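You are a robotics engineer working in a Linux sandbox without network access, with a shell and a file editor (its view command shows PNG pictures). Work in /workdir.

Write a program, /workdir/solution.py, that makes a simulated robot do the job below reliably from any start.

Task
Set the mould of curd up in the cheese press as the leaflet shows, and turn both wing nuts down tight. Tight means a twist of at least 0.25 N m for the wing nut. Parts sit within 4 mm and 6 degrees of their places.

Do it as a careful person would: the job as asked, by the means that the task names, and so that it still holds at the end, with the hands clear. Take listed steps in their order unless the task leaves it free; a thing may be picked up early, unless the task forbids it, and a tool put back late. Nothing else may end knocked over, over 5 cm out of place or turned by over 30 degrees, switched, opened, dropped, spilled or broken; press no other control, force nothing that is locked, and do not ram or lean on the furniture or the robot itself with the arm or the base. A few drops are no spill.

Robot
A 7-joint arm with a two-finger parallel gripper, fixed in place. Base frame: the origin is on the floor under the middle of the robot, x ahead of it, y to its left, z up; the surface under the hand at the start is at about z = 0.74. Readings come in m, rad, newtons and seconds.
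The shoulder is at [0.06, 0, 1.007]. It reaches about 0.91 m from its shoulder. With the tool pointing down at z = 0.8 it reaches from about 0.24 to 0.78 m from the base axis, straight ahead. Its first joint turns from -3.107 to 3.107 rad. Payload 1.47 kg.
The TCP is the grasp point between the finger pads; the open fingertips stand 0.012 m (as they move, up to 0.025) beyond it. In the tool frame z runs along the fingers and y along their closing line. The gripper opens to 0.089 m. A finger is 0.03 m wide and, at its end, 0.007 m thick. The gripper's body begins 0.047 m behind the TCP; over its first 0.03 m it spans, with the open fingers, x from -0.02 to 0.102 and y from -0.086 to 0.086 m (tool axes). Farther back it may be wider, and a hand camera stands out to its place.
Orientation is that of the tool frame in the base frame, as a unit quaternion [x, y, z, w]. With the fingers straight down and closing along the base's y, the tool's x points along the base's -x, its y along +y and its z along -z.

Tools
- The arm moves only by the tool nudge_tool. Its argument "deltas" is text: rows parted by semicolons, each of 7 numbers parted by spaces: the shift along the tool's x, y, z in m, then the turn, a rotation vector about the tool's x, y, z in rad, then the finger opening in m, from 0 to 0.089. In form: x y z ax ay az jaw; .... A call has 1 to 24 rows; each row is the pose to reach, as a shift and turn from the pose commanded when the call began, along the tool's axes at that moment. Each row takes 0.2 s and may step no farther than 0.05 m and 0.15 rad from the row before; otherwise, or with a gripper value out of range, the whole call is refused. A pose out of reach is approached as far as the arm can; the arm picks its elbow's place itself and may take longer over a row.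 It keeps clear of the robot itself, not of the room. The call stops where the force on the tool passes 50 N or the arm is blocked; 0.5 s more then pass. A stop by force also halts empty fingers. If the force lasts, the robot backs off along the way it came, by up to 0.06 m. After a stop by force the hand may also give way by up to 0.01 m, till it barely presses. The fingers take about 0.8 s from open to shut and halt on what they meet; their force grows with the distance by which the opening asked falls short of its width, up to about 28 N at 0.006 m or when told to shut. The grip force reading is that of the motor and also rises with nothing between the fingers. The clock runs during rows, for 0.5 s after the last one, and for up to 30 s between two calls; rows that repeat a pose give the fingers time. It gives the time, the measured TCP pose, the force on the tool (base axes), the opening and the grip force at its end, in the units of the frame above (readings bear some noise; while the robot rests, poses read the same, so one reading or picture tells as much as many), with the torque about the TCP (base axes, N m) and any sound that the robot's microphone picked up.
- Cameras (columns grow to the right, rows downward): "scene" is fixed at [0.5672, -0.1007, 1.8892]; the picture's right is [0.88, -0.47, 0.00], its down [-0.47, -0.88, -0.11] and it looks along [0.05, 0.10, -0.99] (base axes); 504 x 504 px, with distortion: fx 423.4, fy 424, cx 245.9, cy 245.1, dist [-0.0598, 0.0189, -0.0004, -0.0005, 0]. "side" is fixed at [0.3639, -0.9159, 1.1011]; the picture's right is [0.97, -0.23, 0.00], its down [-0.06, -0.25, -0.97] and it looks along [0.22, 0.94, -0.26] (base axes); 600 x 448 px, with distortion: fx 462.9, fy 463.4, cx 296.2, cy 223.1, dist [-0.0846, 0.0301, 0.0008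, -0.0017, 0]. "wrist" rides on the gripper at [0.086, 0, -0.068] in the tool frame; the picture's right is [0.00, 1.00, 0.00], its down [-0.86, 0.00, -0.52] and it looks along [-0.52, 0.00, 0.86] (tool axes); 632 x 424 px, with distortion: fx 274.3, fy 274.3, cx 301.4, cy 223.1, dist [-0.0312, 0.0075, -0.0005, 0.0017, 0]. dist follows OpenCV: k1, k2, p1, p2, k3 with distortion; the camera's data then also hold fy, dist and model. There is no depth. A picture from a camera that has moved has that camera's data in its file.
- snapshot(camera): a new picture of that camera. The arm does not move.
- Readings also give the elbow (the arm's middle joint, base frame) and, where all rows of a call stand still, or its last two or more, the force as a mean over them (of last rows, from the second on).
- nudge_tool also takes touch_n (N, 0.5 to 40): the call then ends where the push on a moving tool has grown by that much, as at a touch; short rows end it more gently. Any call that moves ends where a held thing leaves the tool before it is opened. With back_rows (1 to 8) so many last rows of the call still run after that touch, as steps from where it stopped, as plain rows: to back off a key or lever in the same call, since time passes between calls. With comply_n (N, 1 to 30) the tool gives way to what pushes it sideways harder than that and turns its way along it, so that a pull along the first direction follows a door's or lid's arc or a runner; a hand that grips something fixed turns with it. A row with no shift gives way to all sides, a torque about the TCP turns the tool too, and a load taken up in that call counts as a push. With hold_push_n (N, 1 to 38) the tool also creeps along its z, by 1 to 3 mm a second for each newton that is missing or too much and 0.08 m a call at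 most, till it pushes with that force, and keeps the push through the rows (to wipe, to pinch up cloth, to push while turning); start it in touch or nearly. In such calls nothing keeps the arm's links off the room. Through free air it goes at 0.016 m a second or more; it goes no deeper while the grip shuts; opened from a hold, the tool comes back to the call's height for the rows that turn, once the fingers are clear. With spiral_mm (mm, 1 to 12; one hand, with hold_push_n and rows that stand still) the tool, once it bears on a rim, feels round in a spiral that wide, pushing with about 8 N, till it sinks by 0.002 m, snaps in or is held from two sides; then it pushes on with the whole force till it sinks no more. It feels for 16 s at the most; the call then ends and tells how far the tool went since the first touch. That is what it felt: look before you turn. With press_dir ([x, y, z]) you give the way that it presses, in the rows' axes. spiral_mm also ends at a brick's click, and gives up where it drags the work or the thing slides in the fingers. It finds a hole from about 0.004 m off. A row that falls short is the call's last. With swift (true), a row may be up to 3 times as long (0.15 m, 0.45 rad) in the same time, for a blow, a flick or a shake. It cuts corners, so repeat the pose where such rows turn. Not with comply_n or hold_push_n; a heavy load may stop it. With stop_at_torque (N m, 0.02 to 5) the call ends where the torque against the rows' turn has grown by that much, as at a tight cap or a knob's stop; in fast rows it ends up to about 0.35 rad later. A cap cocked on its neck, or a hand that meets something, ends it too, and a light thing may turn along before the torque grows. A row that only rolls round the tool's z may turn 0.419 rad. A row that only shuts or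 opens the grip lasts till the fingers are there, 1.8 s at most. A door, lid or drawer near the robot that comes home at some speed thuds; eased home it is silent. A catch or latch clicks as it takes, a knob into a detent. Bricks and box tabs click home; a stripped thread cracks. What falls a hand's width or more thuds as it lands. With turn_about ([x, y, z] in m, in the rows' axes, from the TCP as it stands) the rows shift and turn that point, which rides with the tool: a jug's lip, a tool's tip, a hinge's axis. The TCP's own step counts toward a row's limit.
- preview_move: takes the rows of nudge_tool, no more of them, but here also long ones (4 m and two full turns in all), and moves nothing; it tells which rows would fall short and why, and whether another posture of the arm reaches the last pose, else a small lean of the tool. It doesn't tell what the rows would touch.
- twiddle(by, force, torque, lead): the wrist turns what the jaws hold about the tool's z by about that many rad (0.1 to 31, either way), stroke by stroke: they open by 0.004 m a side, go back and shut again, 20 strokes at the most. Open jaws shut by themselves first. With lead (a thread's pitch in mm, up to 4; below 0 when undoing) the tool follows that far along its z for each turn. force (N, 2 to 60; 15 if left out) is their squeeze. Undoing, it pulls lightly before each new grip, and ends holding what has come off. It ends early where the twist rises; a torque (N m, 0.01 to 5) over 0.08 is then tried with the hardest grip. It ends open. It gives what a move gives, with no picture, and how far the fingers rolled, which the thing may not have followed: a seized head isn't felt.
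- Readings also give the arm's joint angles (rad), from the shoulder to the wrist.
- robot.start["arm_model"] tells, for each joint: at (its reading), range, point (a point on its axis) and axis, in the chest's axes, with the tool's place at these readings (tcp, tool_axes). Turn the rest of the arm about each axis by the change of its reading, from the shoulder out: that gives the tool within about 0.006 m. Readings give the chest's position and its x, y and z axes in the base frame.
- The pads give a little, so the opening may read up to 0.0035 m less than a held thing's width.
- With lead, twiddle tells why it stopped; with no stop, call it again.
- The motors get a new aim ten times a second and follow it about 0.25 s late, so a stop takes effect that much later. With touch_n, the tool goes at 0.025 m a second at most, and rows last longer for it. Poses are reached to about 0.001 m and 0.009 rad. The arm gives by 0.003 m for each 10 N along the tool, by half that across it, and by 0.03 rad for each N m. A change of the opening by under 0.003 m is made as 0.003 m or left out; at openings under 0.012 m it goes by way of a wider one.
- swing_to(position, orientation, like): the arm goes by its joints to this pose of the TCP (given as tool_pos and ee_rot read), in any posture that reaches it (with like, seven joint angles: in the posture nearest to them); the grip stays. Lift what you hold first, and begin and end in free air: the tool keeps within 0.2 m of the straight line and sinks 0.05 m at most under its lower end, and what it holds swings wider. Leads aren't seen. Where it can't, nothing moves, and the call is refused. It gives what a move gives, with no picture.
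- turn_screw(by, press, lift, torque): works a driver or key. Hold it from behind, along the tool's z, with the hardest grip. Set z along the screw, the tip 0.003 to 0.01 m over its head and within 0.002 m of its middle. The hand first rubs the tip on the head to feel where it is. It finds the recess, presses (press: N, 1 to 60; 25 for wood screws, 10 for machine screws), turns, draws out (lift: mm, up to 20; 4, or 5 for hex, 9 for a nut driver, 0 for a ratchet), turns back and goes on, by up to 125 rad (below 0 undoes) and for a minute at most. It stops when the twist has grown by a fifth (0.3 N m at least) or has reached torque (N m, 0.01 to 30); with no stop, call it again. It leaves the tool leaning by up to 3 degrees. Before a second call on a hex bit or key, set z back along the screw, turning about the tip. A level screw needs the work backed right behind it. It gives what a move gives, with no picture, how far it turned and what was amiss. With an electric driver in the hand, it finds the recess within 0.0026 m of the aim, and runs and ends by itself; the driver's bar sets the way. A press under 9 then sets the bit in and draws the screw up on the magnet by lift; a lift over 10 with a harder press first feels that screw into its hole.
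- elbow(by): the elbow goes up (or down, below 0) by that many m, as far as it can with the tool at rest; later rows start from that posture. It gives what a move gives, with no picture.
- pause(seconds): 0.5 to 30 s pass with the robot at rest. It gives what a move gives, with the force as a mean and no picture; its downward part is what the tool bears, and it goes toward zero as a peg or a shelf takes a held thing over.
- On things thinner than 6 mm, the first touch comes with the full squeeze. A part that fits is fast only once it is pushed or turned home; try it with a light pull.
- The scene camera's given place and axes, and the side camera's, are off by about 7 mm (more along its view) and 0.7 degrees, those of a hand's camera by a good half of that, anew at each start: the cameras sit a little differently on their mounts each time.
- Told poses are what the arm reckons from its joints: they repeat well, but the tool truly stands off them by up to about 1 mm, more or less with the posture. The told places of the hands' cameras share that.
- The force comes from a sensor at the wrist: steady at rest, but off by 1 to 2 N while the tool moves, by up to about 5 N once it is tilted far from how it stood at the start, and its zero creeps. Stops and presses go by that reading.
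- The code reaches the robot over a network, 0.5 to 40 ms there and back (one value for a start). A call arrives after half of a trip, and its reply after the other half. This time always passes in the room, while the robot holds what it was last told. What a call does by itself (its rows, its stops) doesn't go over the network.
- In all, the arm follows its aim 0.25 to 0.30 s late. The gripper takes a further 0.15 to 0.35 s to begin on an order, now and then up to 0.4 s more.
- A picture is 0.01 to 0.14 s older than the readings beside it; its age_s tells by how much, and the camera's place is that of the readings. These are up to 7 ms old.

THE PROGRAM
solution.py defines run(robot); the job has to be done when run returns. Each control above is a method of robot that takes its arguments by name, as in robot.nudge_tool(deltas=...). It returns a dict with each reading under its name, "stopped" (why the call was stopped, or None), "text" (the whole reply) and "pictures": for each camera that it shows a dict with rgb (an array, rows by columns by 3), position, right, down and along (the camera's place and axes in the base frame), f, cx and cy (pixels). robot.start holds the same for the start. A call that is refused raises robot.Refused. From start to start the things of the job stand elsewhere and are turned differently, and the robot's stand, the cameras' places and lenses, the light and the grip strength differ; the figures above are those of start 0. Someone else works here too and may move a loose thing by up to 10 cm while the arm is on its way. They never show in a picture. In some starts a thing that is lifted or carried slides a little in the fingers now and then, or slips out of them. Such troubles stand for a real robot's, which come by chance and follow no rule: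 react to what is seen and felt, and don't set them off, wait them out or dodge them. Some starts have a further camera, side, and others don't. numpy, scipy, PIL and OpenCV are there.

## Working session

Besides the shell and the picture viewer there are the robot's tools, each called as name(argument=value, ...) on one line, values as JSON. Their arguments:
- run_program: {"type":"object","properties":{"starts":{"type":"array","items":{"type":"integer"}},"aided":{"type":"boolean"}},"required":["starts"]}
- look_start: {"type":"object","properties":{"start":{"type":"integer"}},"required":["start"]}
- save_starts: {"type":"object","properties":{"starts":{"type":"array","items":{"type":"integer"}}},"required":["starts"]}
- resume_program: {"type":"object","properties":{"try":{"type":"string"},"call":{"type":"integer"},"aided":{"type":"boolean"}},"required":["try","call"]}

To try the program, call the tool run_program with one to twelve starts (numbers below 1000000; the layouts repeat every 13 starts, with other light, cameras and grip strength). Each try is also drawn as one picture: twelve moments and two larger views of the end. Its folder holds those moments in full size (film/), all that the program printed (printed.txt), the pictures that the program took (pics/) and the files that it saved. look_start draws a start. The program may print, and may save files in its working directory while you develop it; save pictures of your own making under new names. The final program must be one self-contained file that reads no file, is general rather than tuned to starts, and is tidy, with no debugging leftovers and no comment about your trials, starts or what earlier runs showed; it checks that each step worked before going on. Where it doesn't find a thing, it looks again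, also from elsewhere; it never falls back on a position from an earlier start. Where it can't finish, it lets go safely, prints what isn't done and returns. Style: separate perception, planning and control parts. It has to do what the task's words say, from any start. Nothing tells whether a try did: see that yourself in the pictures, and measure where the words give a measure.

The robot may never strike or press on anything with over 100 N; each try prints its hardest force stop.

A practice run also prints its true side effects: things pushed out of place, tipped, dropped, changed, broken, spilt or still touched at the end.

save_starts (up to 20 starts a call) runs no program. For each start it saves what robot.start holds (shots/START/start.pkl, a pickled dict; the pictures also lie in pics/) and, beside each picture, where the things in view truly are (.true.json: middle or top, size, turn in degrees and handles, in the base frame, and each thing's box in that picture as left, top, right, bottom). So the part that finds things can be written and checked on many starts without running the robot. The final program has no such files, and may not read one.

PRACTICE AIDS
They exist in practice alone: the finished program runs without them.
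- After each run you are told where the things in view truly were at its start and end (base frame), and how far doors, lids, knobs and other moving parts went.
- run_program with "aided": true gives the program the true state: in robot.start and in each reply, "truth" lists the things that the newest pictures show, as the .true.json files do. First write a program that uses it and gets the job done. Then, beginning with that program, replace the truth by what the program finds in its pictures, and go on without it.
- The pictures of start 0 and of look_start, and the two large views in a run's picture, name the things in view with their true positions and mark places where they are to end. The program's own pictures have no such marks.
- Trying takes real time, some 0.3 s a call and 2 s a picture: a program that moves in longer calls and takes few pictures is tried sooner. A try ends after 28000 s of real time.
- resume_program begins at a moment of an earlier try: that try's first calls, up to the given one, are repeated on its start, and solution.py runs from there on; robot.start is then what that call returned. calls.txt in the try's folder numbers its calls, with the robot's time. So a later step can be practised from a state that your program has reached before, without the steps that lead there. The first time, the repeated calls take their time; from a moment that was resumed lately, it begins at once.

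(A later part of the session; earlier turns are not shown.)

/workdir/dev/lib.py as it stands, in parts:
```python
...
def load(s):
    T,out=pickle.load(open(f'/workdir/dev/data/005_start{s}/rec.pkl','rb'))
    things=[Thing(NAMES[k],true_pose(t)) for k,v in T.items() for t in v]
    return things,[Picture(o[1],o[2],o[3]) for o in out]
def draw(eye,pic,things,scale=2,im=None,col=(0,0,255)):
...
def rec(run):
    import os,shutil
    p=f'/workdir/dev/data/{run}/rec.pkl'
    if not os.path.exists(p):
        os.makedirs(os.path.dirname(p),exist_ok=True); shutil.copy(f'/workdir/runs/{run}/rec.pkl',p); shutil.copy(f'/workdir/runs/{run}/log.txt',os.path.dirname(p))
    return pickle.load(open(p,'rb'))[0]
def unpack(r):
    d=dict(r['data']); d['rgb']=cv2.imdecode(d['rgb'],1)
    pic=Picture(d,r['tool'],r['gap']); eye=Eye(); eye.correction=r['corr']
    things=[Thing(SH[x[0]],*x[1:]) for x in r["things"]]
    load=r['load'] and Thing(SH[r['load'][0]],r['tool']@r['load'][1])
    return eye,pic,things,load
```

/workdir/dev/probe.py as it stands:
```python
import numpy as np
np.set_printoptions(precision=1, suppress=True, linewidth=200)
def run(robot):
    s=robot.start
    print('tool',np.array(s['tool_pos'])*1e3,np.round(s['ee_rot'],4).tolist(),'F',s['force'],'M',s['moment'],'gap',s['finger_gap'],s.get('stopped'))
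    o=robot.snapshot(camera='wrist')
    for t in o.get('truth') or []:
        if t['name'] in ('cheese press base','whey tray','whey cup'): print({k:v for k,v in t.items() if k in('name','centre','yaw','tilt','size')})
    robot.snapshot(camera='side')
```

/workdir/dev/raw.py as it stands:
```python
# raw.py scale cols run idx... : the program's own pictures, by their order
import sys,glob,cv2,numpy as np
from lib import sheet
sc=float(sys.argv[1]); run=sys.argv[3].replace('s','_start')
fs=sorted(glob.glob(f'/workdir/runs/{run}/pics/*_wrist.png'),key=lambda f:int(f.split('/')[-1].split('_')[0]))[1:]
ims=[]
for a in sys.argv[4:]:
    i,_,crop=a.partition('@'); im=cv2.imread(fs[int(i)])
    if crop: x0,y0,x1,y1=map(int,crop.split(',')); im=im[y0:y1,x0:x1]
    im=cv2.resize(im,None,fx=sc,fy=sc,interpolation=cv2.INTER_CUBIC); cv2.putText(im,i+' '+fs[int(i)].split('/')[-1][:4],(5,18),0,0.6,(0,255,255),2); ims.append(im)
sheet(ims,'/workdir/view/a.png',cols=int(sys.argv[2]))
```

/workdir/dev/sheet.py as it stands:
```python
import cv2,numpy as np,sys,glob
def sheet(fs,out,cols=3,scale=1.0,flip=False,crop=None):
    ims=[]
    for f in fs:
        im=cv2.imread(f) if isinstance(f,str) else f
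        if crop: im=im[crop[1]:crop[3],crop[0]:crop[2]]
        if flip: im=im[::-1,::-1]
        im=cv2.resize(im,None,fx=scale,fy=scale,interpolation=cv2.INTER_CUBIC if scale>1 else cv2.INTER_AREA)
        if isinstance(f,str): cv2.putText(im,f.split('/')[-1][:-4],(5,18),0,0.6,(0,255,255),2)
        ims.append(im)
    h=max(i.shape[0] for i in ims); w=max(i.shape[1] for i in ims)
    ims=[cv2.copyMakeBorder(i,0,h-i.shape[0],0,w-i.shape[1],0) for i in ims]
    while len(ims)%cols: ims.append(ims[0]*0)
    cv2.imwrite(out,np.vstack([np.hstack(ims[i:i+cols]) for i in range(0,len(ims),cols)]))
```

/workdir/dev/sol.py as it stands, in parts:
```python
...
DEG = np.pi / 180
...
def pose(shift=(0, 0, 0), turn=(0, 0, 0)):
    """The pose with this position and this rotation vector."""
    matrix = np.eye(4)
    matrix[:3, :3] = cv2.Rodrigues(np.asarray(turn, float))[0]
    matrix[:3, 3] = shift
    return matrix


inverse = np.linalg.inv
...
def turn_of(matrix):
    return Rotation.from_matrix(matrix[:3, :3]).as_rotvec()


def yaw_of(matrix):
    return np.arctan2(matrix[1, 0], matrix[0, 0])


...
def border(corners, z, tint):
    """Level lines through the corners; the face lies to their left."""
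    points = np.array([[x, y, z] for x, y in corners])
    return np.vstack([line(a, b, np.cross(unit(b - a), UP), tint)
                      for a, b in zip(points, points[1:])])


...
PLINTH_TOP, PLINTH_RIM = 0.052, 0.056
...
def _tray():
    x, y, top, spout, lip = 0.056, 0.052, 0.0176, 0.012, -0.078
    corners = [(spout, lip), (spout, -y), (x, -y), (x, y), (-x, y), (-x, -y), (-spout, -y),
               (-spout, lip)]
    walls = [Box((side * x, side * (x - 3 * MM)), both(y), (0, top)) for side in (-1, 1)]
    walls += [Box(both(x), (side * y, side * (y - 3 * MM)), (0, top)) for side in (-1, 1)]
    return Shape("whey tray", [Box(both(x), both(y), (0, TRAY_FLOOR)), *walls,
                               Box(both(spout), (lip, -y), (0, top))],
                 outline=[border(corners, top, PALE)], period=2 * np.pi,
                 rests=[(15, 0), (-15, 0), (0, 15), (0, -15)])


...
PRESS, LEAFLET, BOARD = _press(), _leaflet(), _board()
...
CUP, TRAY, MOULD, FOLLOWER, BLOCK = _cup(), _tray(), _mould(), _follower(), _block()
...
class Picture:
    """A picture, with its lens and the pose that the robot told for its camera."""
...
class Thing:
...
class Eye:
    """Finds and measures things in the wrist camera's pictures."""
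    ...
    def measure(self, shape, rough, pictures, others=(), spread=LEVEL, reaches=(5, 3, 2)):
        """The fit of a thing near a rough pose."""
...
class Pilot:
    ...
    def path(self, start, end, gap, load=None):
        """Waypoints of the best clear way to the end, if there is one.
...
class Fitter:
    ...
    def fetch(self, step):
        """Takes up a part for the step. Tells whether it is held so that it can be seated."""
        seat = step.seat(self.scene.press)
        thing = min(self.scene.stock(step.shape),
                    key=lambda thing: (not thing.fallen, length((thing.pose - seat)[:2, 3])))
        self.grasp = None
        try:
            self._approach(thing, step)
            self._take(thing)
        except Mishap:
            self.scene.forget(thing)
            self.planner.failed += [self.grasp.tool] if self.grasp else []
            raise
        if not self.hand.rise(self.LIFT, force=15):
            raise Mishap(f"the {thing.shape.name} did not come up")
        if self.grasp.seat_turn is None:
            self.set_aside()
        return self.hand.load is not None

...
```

View /workdir/view/a.png

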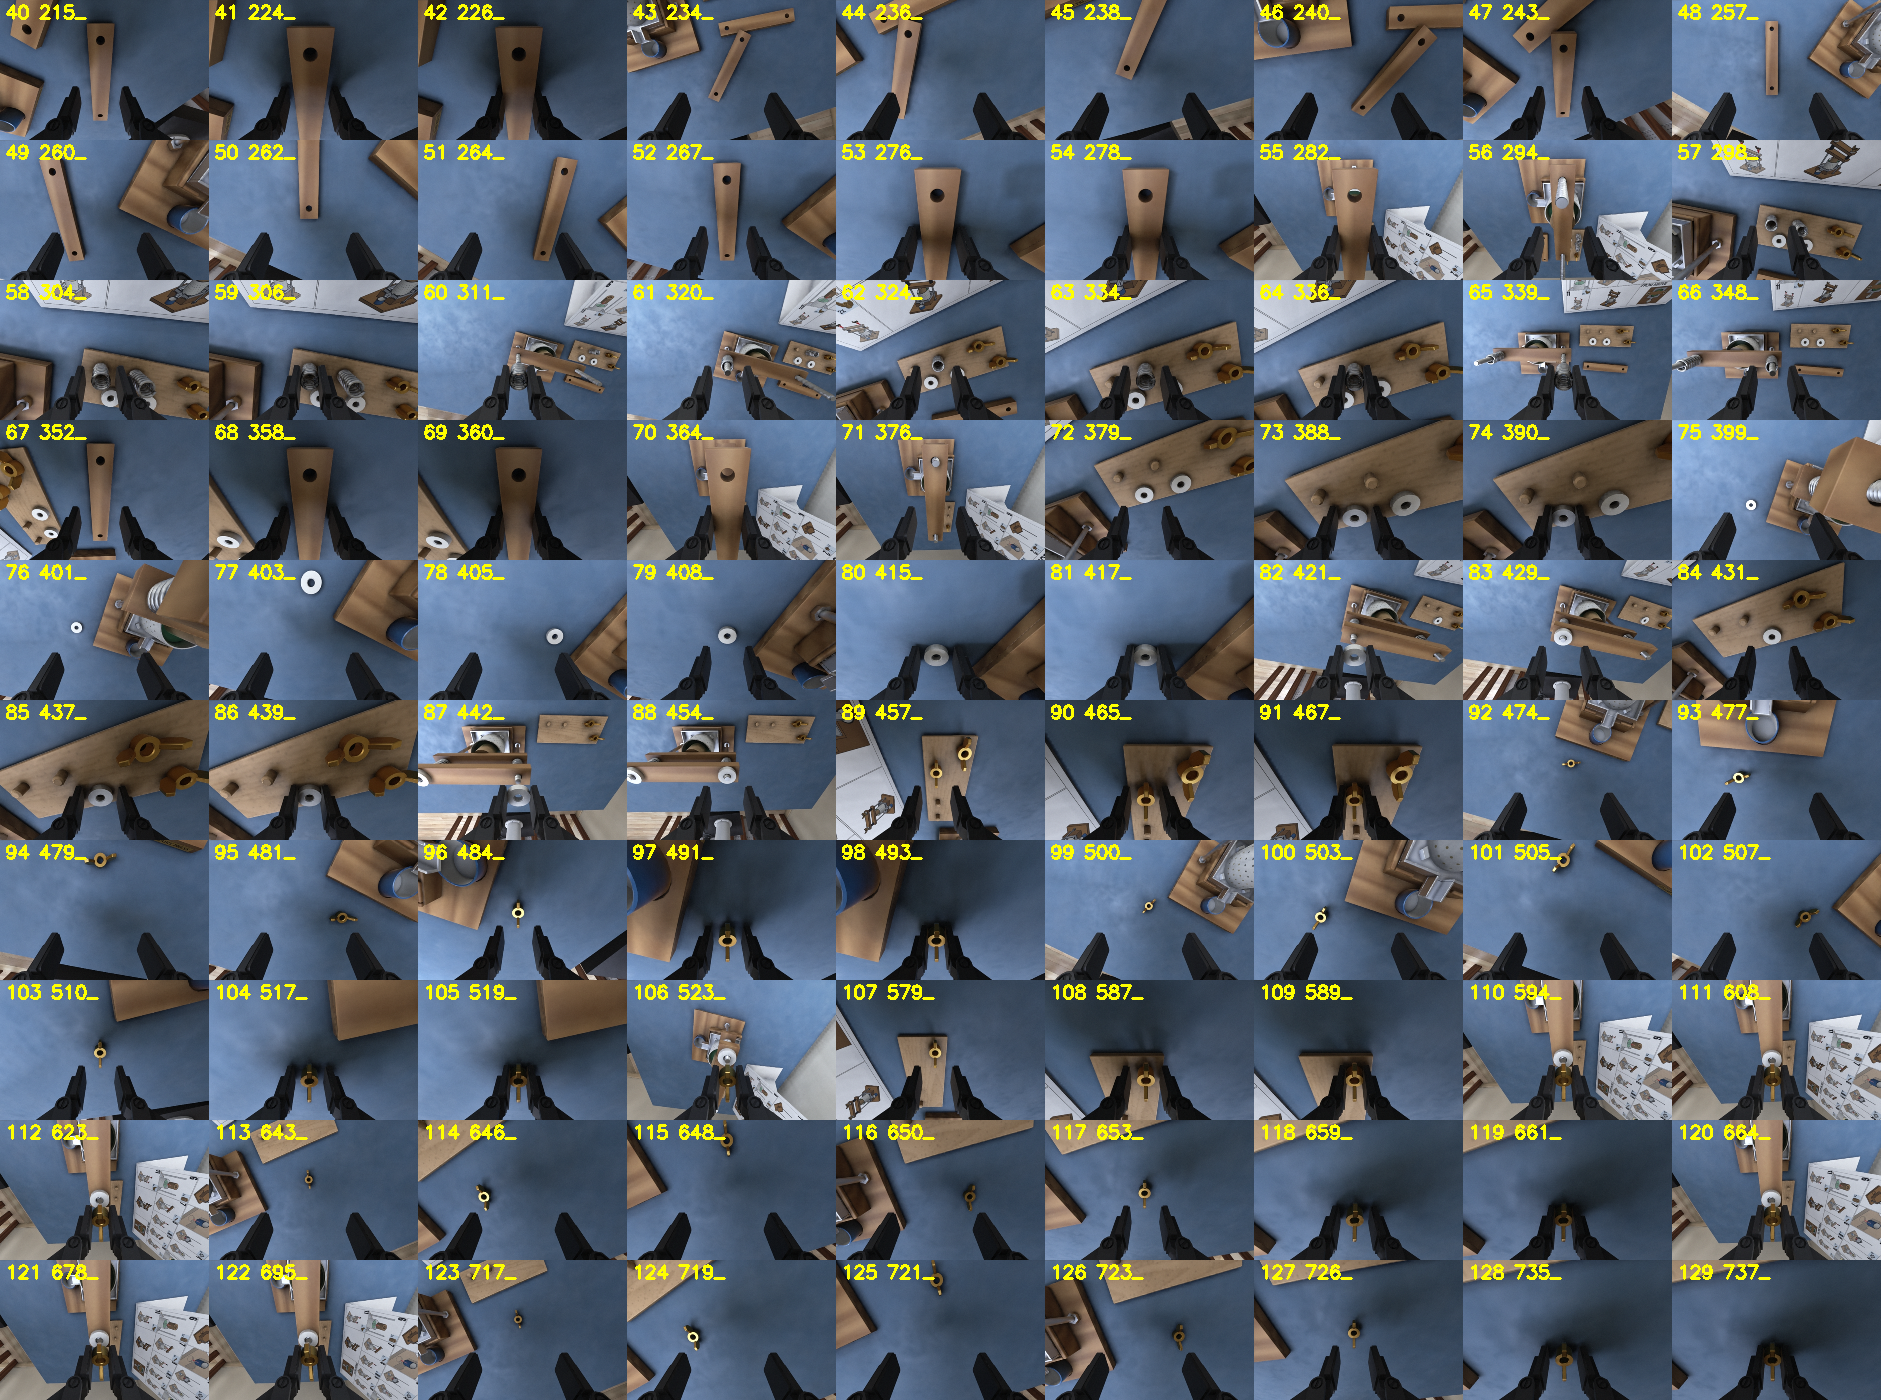

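```bash
cd /workdir/dev && sed -i "s/if t\['name'\] in .*print({k:v for k,v in t.items() if k in('name','centre','yaw','tilt','size')})/if t.get('tilt'): print(t['name'],t['tilt'])/" probe.py && cp probe.py ../solution.py; sed -n 479,546p ../runs/023_start112/calls.txt | awk '{printf "%s:%s%s ",$1,$2,substr($4,1,1)}'
```

```text
479:854.3s 480:855.9n 481:856.7n 482:857.4n 483:858.2n 484:860.9n 485:866.1n 486:867.2n 487:868.4n 488:869.5n 489:870.7n 490:871.9n 491:873.0n 492:873.8n 493:875.5n 494:880.8n 495:881.6n 496:883.3n 497:888.7n 498:890.3n 499:895.4n 500:897.7n 501:903.0n 502:904.4n 503:909.6n 504:910.3n 505:912.5n 506:917.8n 507:919.4n 508:924.5n 509:926.7n 510:932.1n 511:933.4n 512:938.6n 513:941.1n 514:946.4n 515:947.8n 516:952.9n 517:954.3n 518:959.7n 519:961.0n 520:966.2n 521:968.5n 522:973.8n 523:975.4n 524:980.5n 525:982.9n 526:988.3n 527:989.6n 528:990.6n 529:992.0n 530:998.0n 531:999.5n 532:999.6s 533:1000.8n 534:1001.5n 535:1002.3n 536:1003.0n 537:1006.0n 538:1006.8n 539:1007.5n 540:1007.6s 541:1009.5n 542:1009.5s 543:1011.3n 544:1017.1n 545:1019.5n 546:1019.5s 
```

resume_program(try="023_start112", call=479, aided=true)

```text
start 112: the program ran to its end; ended at 859 s after 2 calls; force stops 0; side effects: none; picture: runs/030_start112/film.png
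truly, at the start (base frame, m): cheese press base middle [0.591, -0.042, 0.864], turned -101.0 degrees; whey cup middle [0.428, 0.111, 0.757], turned -70.0 degrees; whey tray middle [0.814, 0.101, 0.749], turned -135.0 degrees; cheese mould middle [0.72, 0.27, 0.776], turned -95.0 degrees; mould follower middle [0.659, 0.15, 0.758], turned -98.0 degrees; pusher block middle [0.494, 0.368, 0.764], turned -129.0 degrees; press bar middle [0.377, -0.165, 0.748], turned -70.0 degrees; press spring middle [0.651, -0.241, 0.768], turned -101.0 degrees; thrust washer middle [0.605, -0.258, 0.752], turned -101.0 degrees; press bar middle [0.477, -0.302, 0.748], turned -105.0 degrees; press spring middle [0.641, -0.295, 0.768], turned -101.0 degrees; thrust washer middle [0.594, -0.317, 0.752], turned -101.0 degrees; wing nut middle [0.628, -0.38, 0.761], turned -101.0 degrees; wing nut middle [0.577, -0.405, 0.761], turned -101.0 degrees; peg board middle [0.617, -0.321, 0.752], turned -101.0 degrees
truly, at the end (base frame, m): cheese press base middle [0.59, -0.042, 0.864], turned -101.0 degrees; whey cup middle [0.533, -0.031, 0.772], turned -96.0 degrees; whey tray middle [0.608, -0.045, 0.801], turned -101.0 degrees; cheese mould middle [0.621, -0.048, 0.832], turned -152.0 degrees; mould follower middle [0.62, -0.048, 0.856], turned -123.0 degrees; pusher block middle [0.62, -0.048, 0.874], turned -124.0 degrees; press bar middle [0.506, -0.242, 0.748], turned 74.0 degrees; press spring middle [0.651, -0.241, 0.768], turned -101.0 degrees; thrust washer middle [-0.056, -0.184, 0.05], turned 152.0 degrees; press bar middle [0.447, -0.294, 0.748], turned -106.0 degrees; press spring middle [0.605, -0.126, 0.789], turned -101.0 degrees; thrust washer middle [0.594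, -0.317, 0.752], turned -101.0 degrees; wing nut middle [0.628, -0.38, 0.761], turned -101.0 degrees; wing nut middle [0.577, -0.405, 0.761], turned -101.0 degrees
tool [ 677.3  185.7 1075.7] [0.345, 0.939, 0.002, 0.005] F [0.3, 0.3, -0.5] M [-0.05, 0.05, -0.01] gap 0.0136 None
```

resume_program(try="023_start112", call=546, aided=true)

```text
start 112: the program ran to its end; ended at 1015 s after 2 calls; force stops 0; side effects: none; picture: runs/031_start112/film.png
truly, at the start (base frame, m): cheese press base middle [0.591, -0.042, 0.864], turned -101.0 degrees; whey cup middle [0.428, 0.111, 0.757], turned -70.0 degrees; whey tray middle [0.814, 0.101, 0.749], turned -135.0 degrees; cheese mould middle [0.72, 0.27, 0.776], turned -95.0 degrees; mould follower middle [0.659, 0.15, 0.758], turned -98.0 degrees; pusher block middle [0.494, 0.368, 0.764], turned -129.0 degrees; press bar middle [0.377, -0.165, 0.748], turned -70.0 degrees; press spring middle [0.651, -0.241, 0.768], turned -101.0 degrees; thrust washer middle [0.605, -0.258, 0.752], turned -101.0 degrees; press bar middle [0.477, -0.302, 0.748], turned -105.0 degrees; press spring middle [0.641, -0.295, 0.768], turned -101.0 degrees; thrust washer middle [0.594, -0.317, 0.752], turned -101.0 degrees; wing nut middle [0.628, -0.38, 0.761], turned -101.0 degrees; wing nut middle [0.577, -0.405, 0.761], turned -101.0 degrees; peg board middle [0.617, -0.321, 0.752], turned -101.0 degrees
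truly, at the end (base frame, m): cheese press base middle [0.59, -0.042, 0.864], turned -101.0 degrees; whey cup middle [0.533, -0.031, 0.772], turned -96.0 degrees; whey tray middle [0.608, -0.045, 0.801], turned -101.0 degrees; cheese mould middle [0.621, -0.048, 0.832], turned -152.0 degrees; mould follower middle [0.62, -0.048, 0.856], turned -123.0 degrees; pusher block middle [0.62, -0.048, 0.874], turned -124.0 degrees; press bar middle [0.506, -0.242, 0.748], turned 74.0 degrees; press spring middle [0.651, -0.241, 0.768], turned -101.0 degrees; thrust washer middle [-0.056, -0.184, 0.05], turned 152.0 degrees; press bar middle [0.447, -0.294, 0.748], turned -106.0 degrees; press spring middle [0.605, -0.126, 0.789], turned -101.0 degrees; thrust washer middle [0.594, -0.317, 0.752], turned -101.0 degrees; wing nut middle [0.628, -0.38, 0.761], turned -101.0 degrees; wing nut middle [0.577, -0.405, 0.761], turned -101.0 degrees
tool [ 541.3  267.5 1207. ] [0.709, 0.705, 0.007, 0.004] F [0.1, 0.0, -0.4] M [-0.01, 0.01, 0.0] gap 0.0129 None
```

```bash
cd /workdir/dev && ./build.sh; cat src/30_perception.py | sed -n 1,101p; sed -n 1,175p src/35_eye.py; cat lib.py; cat ../runs/023_start112/pics/122_wrist.json
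```

```text
# ======================================================================================
# Perception
# ======================================================================================

class Picture:
    """A picture, with its lens and the pose that the robot told for its camera."""

    def __init__(self, data, tool=None, gap=0.0):
        self.rgb = cv2.GaussianBlur(np.asarray(data["rgb"], np.float32), (0, 0), 0.7)
        self.focal = np.array([data["f"], data.get("fy", data["f"])])
        self.centre = np.array([data["cx"], data["cy"]])
        self.distortion = np.array(data.get("dist", np.zeros(5)), float)
        axes = np.column_stack([data["right"], data["down"], data["along"]])
        self.told = pose(data["position"], Rotation.from_matrix(axes).as_rotvec())
        self.tool, self.gap = tool, gap

    def project(self, points):
        """The pixels of points that are given in the camera's frame."""
        depth = np.maximum(points[..., 2], MM)
        x, y = np.clip(points[..., 0] / depth, -3, 3), np.clip(points[..., 1] / depth, -3, 3)
        k1, k2, p1, p2, k3 = self.distortion
        r2 = x * x + y * y
        radial = 1 + r2 * (k1 + r2 * (k2 + r2 * k3))
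        bent = np.stack([x * radial + 2 * p1 * x * y + p2 * (r2 + 2 * x * x),
                         y * radial + 2 * p2 * x * y + p1 * (r2 + 2 * y * y)], axis=-1)
        return bent * self.focal + self.centre

    def trace(self, edges, to_camera):
        """The pixels of a model's edges, and their tangents and outward normals in the picture."""
        pixels, ahead, outside = (self.project(apply(to_camera, edges[:, :3] + 0.2 * MM * way))
                                  for way in (0, edges[:, 3:6], edges[:, 6:9]))
        tangent = unit(ahead - pixels)
        normal = tangent[:, ::-1] * [1, -1]
        normal[((outside - pixels) * normal).sum(axis=1) < 0] *= -1
        return pixels, tangent, normal

    def holds(self, pixels):
        return np.all((pixels > 3) & (pixels < np.array(self.rgb.shape[1::-1]) - 4), axis=-1)

    def shows(self, points, screens):
        """Which points are in view and behind none of the screens, all in the camera's frame."""
        seen = (points[:, 2] > 0.02) & self.holds(self.project(points))
        for screen in screens:
            back = inverse(screen.pose)
            seen[seen] = ~screen.shape.hides(apply(back, points[seen]), back[:3, 3])
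        return seen

    def colours(self, pixels):
        return cv2.remap(self.rgb, pixels.astype(np.float32), None, cv2.INTER_LINEAR,
                         borderMode=cv2.BORDER_REPLICATE)

    def grain(self, blur):
        """The way in which the colour changes at each pixel, as a vector at twice its angle."""
        along_y, along_x = np.gradient(self.rgb, axis=(0, 1))
        change = along_x + 1j * along_y
        light = cv2.GaussianBlur(self.rgb.mean(axis=2), (0, 0), 2) + 40
        doubled = (change ** 2).sum(axis=2) / ((np.abs(change) ** 2).sum(axis=2) + (0.06 * light) ** 2)
        return cv2.GaussianBlur(np.float32(np.dstack([doubled.real, doubled.imag])), (0, 0), blur)


class EdgeMatch:
    """The picture's edges that lie next to a model's edges, within so many pixels."""
    LEAST_CONTRAST = 0.022
    AMPLE_CONTRAST = 0.12
    MOST_SKEW = 0.8

    def __init__(self, picture, edges, to_camera, reach):
        self.picture, self.points = picture, edges[:, :3]
        pixels, tangent, normal = picture.trace(edges, to_camera)

        steps = np.arange(-reach - 1, reach + 1.01, 0.5)
        scan = pixels[:, None] + steps[:, None] * normal[:, None]
        profile = np.mean([picture.colours(scan + side * tangent[:, None])
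                           for side in (-1, 0, 1)], axis=0)
        fall = profile[:, :-2] - profile[:, 2:]
        tint = edges[:, None, 9:]
        contrast = np.where(tint.any(axis=2), (fall * tint).sum(axis=2), 0.6 * length(fall))
        contrast /= profile.mean(axis=(1, 2))[:, None] + 40

        before, here, after = contrast[:, :-2], contrast[:, 1:-1], contrast[:, 2:]
        steps = steps[2:-2]
        peak = (here >= before) & (here > after) & (here > self.LEAST_CONTRAST)
        merit = peak * np.tanh(here / self.AMPLE_CONTRAST) * np.exp(-0.7 * (steps / reach) ** 2)
        best = np.arange(len(pixels)), merit.argmax(axis=1)
        bend = np.minimum(before[best] - 2 * here[best] + after[best], -1e-9)
        offset = steps[best[1]] + np.clip(0.25 * (before[best] - after[best]) / bend, -0.5, 0.5)

        self.weight = peak[best] * np.sqrt(np.tanh(np.abs(here[best]) / self.AMPLE_CONTRAST))
        self.tangent, self.normal, self.found = tangent, normal, pixels + offset[:, None] * normal

    def misses(self, to_camera):
        pixels = self.picture.project(apply(to_camera, self.points))
        return ((pixels - self.found) * self.normal).sum(axis=1)

    def agrees(self, to_camera):
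        """Which samples lie on an edge of the picture that runs their way."""
        colours, ways = self.picture.colours, np.stack([self.tangent, self.normal])
        along, across = length(colours(self.found + ways) - colours(self.found - ways))
        return (self.weight > 0) & (np.abs(self.misses(to_camera)) < 1.0) & (along < self.MOST_SKEW * across)


@dataclass(eq=False)
class Thing:
    shape: Shape
    pose: np.ndarray
    fallen: bool = False        # it does not stand level on the table, the board or the press

    @property
    def place(self):
        return self.pose[:3, 3]

    @property
    def middle(self):
        return apply(self.pose, self.shape.middle)

    @property
    def lean(self):
        return self.shape.lean(self.pose[2, 2])

    @property
    def look(self):
        return FALLEN.get(self.shape, self.shape) if self.fallen else self.shape

    @property
    def skin(self):
        return apply(self.pose, self.shape.skin)

    def distance(self, points):
        return self.shape.distance(apply(inverse(self.pose), points))

    def overlaps(self, other):
        """Whether the two would have to stand in one another."""
        apart = length(self.middle - other.middle)
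        if apart > self.shape.size + other.shape.size:
            return False
        twin = self.shape is other.shape and apart < 0.012
        return twin or (other.distance(self.skin + 3 * MM * UP) < -MM).mean() > 0.05


@dataclass
class Fit:
    """How well a model lies on the pictures."""
    pose: np.ndarray
    agrees: np.ndarray          # for each sample of its edges in view, whether it was seen there

    @property
    def share(self):
        return self.agrees.sum() / max(len(self.agrees), 40)

    @property
    def evidence(self):
        return (self.agrees - 0.4).sum()


@dataclass
class Sight:
    """A model in a picture. Given the unknowns, where() gives its pose in the camera's frame."""
    picture: Picture
    shape: Shape
    where: object
    screens: list = ()          # things, in the camera's frame, that may stand before it

    def match(self, unknowns, reach):
        to_camera = self.where(unknowns)
        edges = self.shape.edges(inverse(to_camera)[:3, 3])
        seen = self.picture.shows(apply(to_camera, edges[:, :3]),
                                  [Thing(self.shape, to_camera), *self.screens])
        return EdgeMatch(self.picture, edges[seen], to_camera, reach) if seen.sum() > 7 else None


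def adjust(sights, spread, reaches, start=None):
    """The unknowns that lay the models on the pictures' edges, and which samples then agree.

    Each unknown is expected within its spread of zero. The search narrows through the reaches.
    """
    spread = np.asarray(spread, float)
    unknowns = np.zeros(len(spread)) if start is None else np.array(start, float)
    free = np.flatnonzero(spread)
    probes = 1e-6 * np.eye(len(spread))[free]
    for reach in reaches:
        pairs = [(sight, match) for sight in sights if (match := sight.match(unknowns, reach))]
        if not pairs:
            return unknowns, np.zeros(1, bool)

        def misses(values):
            return np.concatenate([match.misses(sight.where(values)) for sight, match in pairs])

        trust = np.concatenate([match.weight for _, match in pairs])
        miss = misses(unknowns)
        slopes = np.array([misses(unknowns + probe) - miss for probe in probes]).T * 1e6
        step = np.zeros(len(free))
        for _ in range(5):
            weight = trust ** 2 / (1 + ((miss + slopes @ step) / (0.25 * reach)) ** 2)
            pull = spread[free] ** -2.0
            step = -np.linalg.solve((slopes.T * weight) @ slopes + np.diag(pull),
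                                    (slopes.T * weight) @ miss + pull * unknowns[free])
        unknowns[free] += step
    return unknowns, np.concatenate([match.agrees(sight.where(unknowns)) for sight, match in pairs])


class Eye:
    """Finds and measures things in the wrist camera's pictures."""
    LEVEL = (0.01, 0.01, 0, 0, 0, 0.2)          # how far a thing on a level top may be off a rough pose
    FREE = (0.01, 0.01, 0.008, 0.2, 0.2, 0.2)   # and one that may lie in any way

    def __init__(self):
        self.correction = np.eye(4)     # the true camera in the frame of the told one

    def camera(self, picture):
        return picture.told @ self.correction

    def _screens(self, picture, things):
        back = inverse(self.camera(picture))
        things = [*things, Thing(finger_shape(picture.gap), picture.tool)]
        return [Thing(thing.shape, back @ thing.pose) for thing in things]

    def exposed(self, thing, picture, others):
        """The share of a thing's upper half that the picture should show."""
        points = apply(inverse(self.camera(picture)), thing.skin[thing.skin[:, 2] >= thing.middle[2]][::3])
        return picture.shows(points, self._screens(picture, others)).mean()

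    def measure(self, shape, rough, pictures, others=(), spread=LEVEL, reaches=(5, 3, 2)):
        """The fit of a thing near a rough pose."""
        def sight(picture):
            back = inverse(self.camera(picture))
            return Sight(picture, shape, lambda x: back @ moved(rough, x[:3], x[3:]),
                         self._screens(picture, others))

        change, agrees = adjust([sight(picture) for picture in pictures], spread, reaches)
        return Fit(moved(rough, change[:3], change[3:]), agrees)

    def measure_fallen(self, shape, rough, pictures, others, restarts):
        """The best fit in all six ways, from a rough pose and from so many more around it."""
        def fit(start):
            return self.measure(shape, start, pictures, others, self.FREE, (6, 4, 3, 2))

        chance, fits = np.random.default_rng(0), [fit(rough)]
        for _ in range(restarts):
            best = best_of(fits).pose
            turn = [*chance.normal(0, 0.08, 2), chance.normal(0, 0.15 if shape.period else 2)]
            jolt = pose(shape.middle + chance.normal(0, [0.002, 0.002, 0.004]), turn) @ pose(-shape.middle)
            deeper = chance.normal(0, 0.015) * (best - self.camera(pictures[0]))[:3, 3]
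            fits.append(fit(moved(best @ jolt, deeper)))
        return best_of(fits)

    def in_hand(self, load, picture, slide, reaches):
        """The fit, in the tool's frame, of a held thing that may have slid down by about so much."""
        tool = inverse(self.camera(picture)) @ picture.tool
        pads = pose((0, 0, finger_reach(picture.gap) - 0.008))
        rough = moved(load.pose, -slide * picture.tool[2, :3])

        def slid(change):
            return pads @ pose(change[:3], change[3:]) @ inverse(pads) @ rough

        sight = Sight(picture, load.shape, lambda x: tool @ slid(x), self._screens(picture, ()))
        change, agrees = adjust([sight], reaches[0] * np.array([1, 0.2, 1, 2, 15, 2]) * 1e-4, reaches)
        return Fit(slid(change), agrees)

    def align_on_fingers(self, pictures):
        """Finds roughly where the camera sits on the hand from the open fingers."""
        sights = [self._finger_sight(picture) for picture in pictures]
        tries = [adjust(sights, [0.01] * 3 + [0] * 3, (16, 10, 5, 3, 2), [x, y, 0, 0, 0, 0])
                 for x, y in product((-0.005, 0, 0.005), repeat=2)]
        self.correction = self.correction @ pose(max(tries, key=lambda found: found[1].mean())[0][:3])

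    def _finger_sight(self, picture):
        tool = inverse(self.camera(picture)) @ picture.tool
        return Sight(picture, finger_shape(picture.gap), lambda x: inverse(pose(x[:3], x[3:6])) @ tool)

    def calibrate(self, press, pictures):
        """Finds the camera's mount and fits the press together, from pictures taken all round it."""
        def sight(picture):
            back = inverse(self.camera(picture))
            return Sight(picture, PRESS,
                         lambda x: inverse(pose(x[:3], x[3:6])) @ back @ moved(press, x[6:9], x[9] * UP),
                         self._screens(picture, ()))
import pickle,sys,cv2,numpy as np,time
import sol
from sol import *
from sheet import sheet
np.set_printoptions(precision=2,suppress=True,linewidth=170)
STARTS=[0,1,3,4,5,6,7,8,10,11,12]
NAMES={'cheese press base':PRESS,'whey cup':CUP,'whey tray':TRAY,'cheese mould':MOULD,'mould follower':FOLLOWER,'pusher block':BLOCK,'press bar':BAR,'press spring':SPRING,'thrust washer':WASHER,'wing nut':NUT,'peg board':BOARD,'leaflet':LEAFLET,'peg':PEG}
def true_pose(t):
    s=NAMES[t['name']]; z=0.748 if s in (SPRING,WASHER,NUT) else 0.74
    P=pose([*t['centre'][:2],z],t['yaw']*DEG*UP)
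    dy={PRESS:0.03,TRAY:0.013,LEAFLET:-0.095}.get(s,0)
    return P@pose([0,dy,0])
def load(s):
    T,out=pickle.load(open(f'/workdir/dev/data/005_start{s}/rec.pkl','rb'))
    things=[Thing(NAMES[k],true_pose(t)) for k,v in T.items() for t in v]
    return things,[Picture(o[1],o[2],o[3]) for o in out]
def draw(eye,pic,things,scale=2,im=None,col=(0,0,255)):
    things=[t for t in things if t.shape is not PEG]
    if im is None: im=cv2.resize(np.uint8(np.clip(pic.rgb[...,::-1],0,255)),None,fx=scale,fy=scale,interpolation=cv2.INTER_CUBIC)
    back=inverse(eye.camera(pic))
    for t in things:
        tc=back@t.pose; e=t.shape.edges(inverse(tc)[:3,3]); e=e[~t.shape.hides(e[:,:3],inverse(tc)[:3,3])]
        p=apply(tc,e[:,:3]); p=p[p[:,2]>0.02]
        for u in (pic.project(p)+0.5)*scale-0.5:
            if abs(u).max()<5000: cv2.circle(im,(int(round(u[0]*16)),int(round(u[1]*16))),12,col,-1,cv2.LINE_AA,4)
    return im
SH={s.name:s for s in NAMES.values()}
def rec(run):
    import os,shutil
    p=f'/workdir/dev/data/{run}/rec.pkl'
    if not os.path.exists(p):
        os.makedirs(os.path.dirname(p),exist_ok=True); shutil.copy(f'/workdir/runs/{run}/rec.pkl',p); shutil.copy(f'/workdir/runs/{run}/log.txt',os.path.dirname(p))
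    return pickle.load(open(p,'rb'))[0]
def unpack(r):
    d=dict(r['data']); d['rgb']=cv2.imdecode(d['rgb'],1)
    pic=Picture(d,r['tool'],r['gap']); eye=Eye(); eye.correction=r['corr']
    things=[Thing(SH[x[0]],*x[1:]) for x in r["things"]]
    load=r['load'] and Thing(SH[r['load'][0]],r['tool']@r['load'][1])
    return eye,pic,things,load
{"position": [0.6131, -0.0458, 0.9631], "right": [-0.1878, -0.9823, 0.0046], "down": [-0.9435, 0.1817, 0.2771], "along": [-0.2729, 0.0476, -0.9609], "f": 274.3, "cx": 301.4, "cy": 223.1, "fy": 274.3, "dist": [-0.0312, 0.0075, -0.0005, 0.0017, 0], "model": "radial", "age_s": 0.046}
```

```bash
cd /workdir/dev && cat > rawlib.py <<'EOF'
from lib import *
import json,glob
def raw(run,like):
    """pictures of an unaided run; camera mount from an aided run of the same start"""
    R=rec(like); eye,p0,things,_=unpack(R[-1]); mount=inverse(p0.tool)@p0.told
    fs=sorted(glob.glob(f'/workdir/runs/{run}/pics/*_wrist.png'),key=lambda f:int(f.split('/')[-1].split('_')[0]))[1:]
    def get(i,gap=0.04):
        d=json.load(open(fs[i][:-4]+'.json')); d['rgb']=cv2.imread(fs[i])[...,::-1]
        p=Picture(d,None,gap); p.tool=p.told@inverse(mount); return p
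    return eye,things,get,R
EOF
python - <<'EOF'
from rawlib import *
eye,things,get,R=raw('023_start112','024_start112')
press=things[0]
def show(tag,pic,others=()):
    pf=eye.measure(PRESS,press.pose,[pic],[Thing(TRAY,press.pose@pose((0,0,PLINTH_TOP))),*others],reaches=(12,8,5,3,2))
    seat=pf.pose@pose((0,0,PLINTH_TOP))
    d=inverse(press.pose)@pf.pose
    s=f'{tag} press {d[:2,3]*1e3} {yaw_of(d)/DEG:.1f} sh {pf.share:.2f}'
    for sp in (Eye.LEVEL,Eye.FREE):
        f=eye.measure(TRAY,seat,[pic],[Thing(PRESS,pf.pose),*others],sp,(8,5,3,2)); o=inverse(seat)@f.pose
        s+=f' | {o[:3,3]*1e3} {turn_of(o)/DEG} {f.share:.2f}'
    print(s)
for i in (15,23,24): show(i,get(i))
M=[Thing(MOULD,press.pose@pose((0,0,0.056)))]
for i,g in ((29,.089),(33,.018),(34,.032),(39,.066)): show(i,get(i,g),M)
for i,r in enumerate(R):
    if r['n'] in (62,86,111): show(f'good {i}',unpack(r)[1],M*(r['n']>62))
EOF
```

```text
15 press [-0.6   0.24] -0.0 sh 0.21 | [ 0.75 -0.59  0.  ] [0.   0.   0.09] 0.43 | [ 0.75 -0.5   0.07] [-1.45  3.89 -1.03] 0.54
23 press [ 0.29 -1.16] 0.1 sh 0.26 | [-1.06  0.26  0.  ] [0.   0.   0.53] 0.48 | [-0.2   1.18  3.22] [ 4.02  2.11 -0.4 ] 0.53
24 press [ 0.13 -1.77] 0.0 sh 0.37 | [-0.44  1.4   0.  ] [0.   0.   0.25] 0.77 | [-0.23  1.92  1.68] [ 2.67 -0.23  0.09] 0.96
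29 press [ 0.26 -0.5 ] 0.1 sh 0.62 | [-0.64  1.14  0.  ] [0.   0.   0.27] 0.71 | [-0.25  1.68  2.34] [2.61 0.09 0.07] 0.86
33 press [ 0.11 -0.57] 0.3 sh 0.59 | [-0.6   0.59  0.  ] [0.   0.   0.32] 0.64 | [-0.19  2.02  2.87] [ 2.91  4.35 -0.2 ] 0.86
34 press [ 0.21 -0.19] 0.2 sh 0.62 | [-0.59  0.44  0.  ] [0.   0.   0.43] 0.75 | [0.14 1.33 2.82] [ 1.76 -0.12  0.24] 0.87
39 press [-0.02 -0.96] 0.4 sh 0.79 | [0.09 1.51 0.  ] [ 0.    0.   -0.21] 0.92 | [-0.28  2.44  2.26] [3.72 0.83 0.07] 0.97
good 16 press [-0.14 -0.59] -0.0 sh 0.44 | [0.21 1.11 0.  ] [ 0.    0.   -0.21] 0.85 | [ 0.07  0.92 -0.83] [ 0.16 -0.23 -0.1 ] 0.95
good 21 press [0.22 0.45] 0.0 sh 0.66 | [-0.35 -0.2   0.  ] [ 0.    0.   -0.15] 0.96 | [-0.34 -0.08 -0.75] [ 0.57  0.29 -0.15] 0.97
good 26 press [-0.09  0.47] -0.0 sh 0.61 | [-0.05  0.26  0.  ] [0.   0.   0.06] 0.90 | [-0.24  0.6  -0.68] [ 1.02  2.5  -0.17] 0.96
```

```bash
cd /workdir/dev && ls -d ../runs/0{19,20,22,24}_* data/* | xargs -n1 basename | sort -u | tr '\n' ' '; python - <<'EOF'
from lib import *
import glob,os
out=[]
for run in sorted({os.path.basename(p) for g in ('019','020','022','024') for p in glob.glob(f'/workdir/runs/{g}_*')}):
    p=f'/workdir/runs/{run}/rec.pkl'
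    if not os.path.exists(p): p=f'data/{run}/rec.pkl'
    if not os.path.exists(p): continue
    R=pickle.load(open(p,'rb'))[0]
    for r in R:
        if r['step']=='whey tray' and r['stack'][-1:]!=['x'] : out.append((run,r))
pickle.dump(out,open('/tmp/tray.pkl','wb'))
for run,r in out:
    if 'seat' in r['stack'] and 'line_up' not in r['stack'] and 'check_seat' not in r['stack']:
        eye,pic,things,load=unpack(r); tray=[t for t in things if t.shape is TRAY][0]; oth=[t for t in things if t is not tray]
        f=eye.measure(TRAY,tray.pose,[pic],oth,Eye.FREE,(8,5,3,2)); o=inverse(tray.pose)@f.pose
        print(run[-7:],o[:3,3]*1e3,turn_of(o)/DEG,f'{f.share:.2f}')
EOF
```

```text
004_start0 005_start0 005_start1 005_start10 005_start11 005_start12 005_start3 005_start4 005_start5 005_start6 005_start7 005_start8 006_start0 007_start1 007_start5 008_start0 008_start1 008_start5 009_start5 011_start5 012_start0 012_start1 012_start10 012_start11 012_start12 012_start2 012_start3 012_start4 012_start6 012_start7 012_start8 012_start9 013_start2 013_start3 013_start5 013_start6 013_start7 013_start8 014_start0 014_start11 014_start4 014_start9 016_start1 016_start2 016_start3 016_start5 017_start10 017_start6 017_start7 017_start8 018_start14 018_start15 018_start16 018_start18 018_start19 018_start20 019_start16 019_start17 019_start21 019_start22 019_start23 019_start24 019_start25 019_start26 020_start27 020_start28 020_start29 020_start30 020_start31 020_start32 020_start33 020_start34 020_start35 020_start36 022_start37 022_start38 022_start39 022_start40 022_start41 022_start42 022_start43 022_start44 022_start45 022_start46 024_start112 cal005.pkl start16 [-0.66  0.13 -0.97] [ 0.06 -0.29  0.3 ] 0.87
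start17 [ 0.49  0.37 -0.97] [ 0.18 -0.29 -0.07] 0.98
start21 [-0.37 -0.07 -0.94] [ 0.11  0.06 -0.08] 0.94
start22 [-0.5   0.54 -1.47] [ 0.14 -0.18  0.32] 0.96
start23 [ 0.08 -0.33 -0.53] [ 0.32 -0.71  0.59] 0.93
start24 [-0.29  0.19 -1.28] [ 0.16 -0.09  0.09] 0.97
start25 [-0.29  0.52 -0.86] [ 0.18 -0.41  0.11] 0.88
start26 [ 0.18  0.82 -0.46] [ 0.06 -0.62  0.34] 0.96
start27 [ 0.58 -0.25 -1.59] [ 0.13 -0.1   0.1 ] 0.97
start28 [ 1.22 -1.2  -1.08] [-0.32 -0.29  0.04] 0.91
start29 [ 0.84 -0.27 -1.07] [ 0.15  0.25 -0.17] 0.94
start30 [-0.44  0.02 -0.83] [ 0.06  0.08 -0.06] 0.96
start31 [-0.47 -0.81 -1.23] [-0.06 -0.2   0.46] 0.93
start32 [ 0.02 -0.28 -0.64] [ 0.27 -0.38  0.35] 0.95
start33 [-0.28 -0.53 -0.93] [ 0.05 -0.11  0.07] 0.96
start34 [-0.15 -0.34 -0.97] [-0.04 -0.47  0.22] 0.95
start35 [-0.51  0.68 -0.57] [ 0.24 -1.48  0.5 ] 0.87
start36 [-0.17 -0.34 -0.65] [-0.   -0.2   0.25] 0.97
start37 [ 0.53  0.1  -1.17] [ 0.21 -0.07 -0.21] 0.98
start38 [ 1.49 -0.51  0.07] [ 2.   -2.87  0.67] 0.71
start39 [ 0.95  0.08 -0.83] [ 0.15 -0.07 -0.15] 0.96
start40 [ 0.14 -0.52 -1.03] [ 0.12 -0.23  0.17] 0.96
start41 [ 0.94 -0.36 -1.1 ] [ 0.03  0.12 -0.09] 0.95
start42 [-0.6  -0.27 -1.13] [ 0.12 -0.11  0.14] 0.86
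start43 [ 0.5  -0.14 -1.27] [ 0.02 -0.66  0.17] 0.87
start44 [-1.12 -0.46 -1.59] [ 0.1   0.07 -0.06] 0.97
start45 [-0.13 -0.29 -0.84] [ 0.01 -0.28  0.08] 0.96
start46 [-0.25  0.34 -0.39] [ 0.14 -0.54  0.44] 0.92
tart112 [ 0.09 -0.07 -0.89] [ 0.12 -0.08 -0.14] 0.97
```

```bash
cd /workdir/dev && cat > /tmp/t.py <<'EOF'
from rawlib import *
import inspect
src=inspect.getsource(sol._tray)
out=pickle.load(open('/tmp/tray.pkl','rb'))
def tray(top,shrink=0):
    ns=dict(vars(sol)); exec(src.replace('border(corners, top,',f'border(corners, {top},').replace('0.056, 0.052',f'{0.056-shrink}, {0.052-shrink}'),ns); return ns['_tray']()
U=[(run,r,*unpack(r)) for run,r in out if 'check_seat' not in r['stack'] and 'find' not in r['stack']]
for top,sh in ((0.0176,0),(0.017,0),(0.0166,0),(0.0176,0.0003),(0.017,0.00015)):
    T=tray(top,sh); res={}
    for run,r,eye,pic,things,load in U:
        kind=[k for k in ('_approach','_take','line_up','seat') if k in r['stack']]
        if not kind or kind[0]=='line_up': continue
        t=[t for t in things if t.shape is TRAY][0]; oth=[x for x in things if x is not t]
        if t.fallen: continue
        f=eye.measure(T,t.pose,[pic],oth,Eye.FREE,(8,5,3,2)); o=inverse(t.pose)@f.pose
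        g=eye.measure(T,t.pose,[pic],oth,Eye.LEVEL,(8,5,3,2))
        res.setdefault(kind[0],[]).append([o[2,3]*1e3,*turn_of(o)[:2]/DEG,f.share,g.share])
    print(top,sh,*(f'\n   {k} {np.median(v,0)} {np.std(v,0)}' for k,v in res.items()))
ims=[]
for run,r,eye,pic,things,load in U:
    if run[-2:] in('38','35') and 'seat' in r['stack'] and 'line_up' not in r['stack']: ims.append(draw(eye,pic,[],2)[:620,250:1000])
sheet(ims,'/workdir/view/a.png',cols=2)
EOF
PYTHONPATH=. python /tmp/t.py
```

```text
Traceback (most recent call last):
  File "/tmp/t.py", line 1, in <module>
    from rawlib import *
  File "/workdir/dev/rawlib.py", line 1, in <module>
    from lib import *
  File "/workdir/dev/lib.py", line 1, in <module>
    import pickle,sys,cv2,numpy as np,time
ModuleNotFoundError: No module named 'cv2'
```

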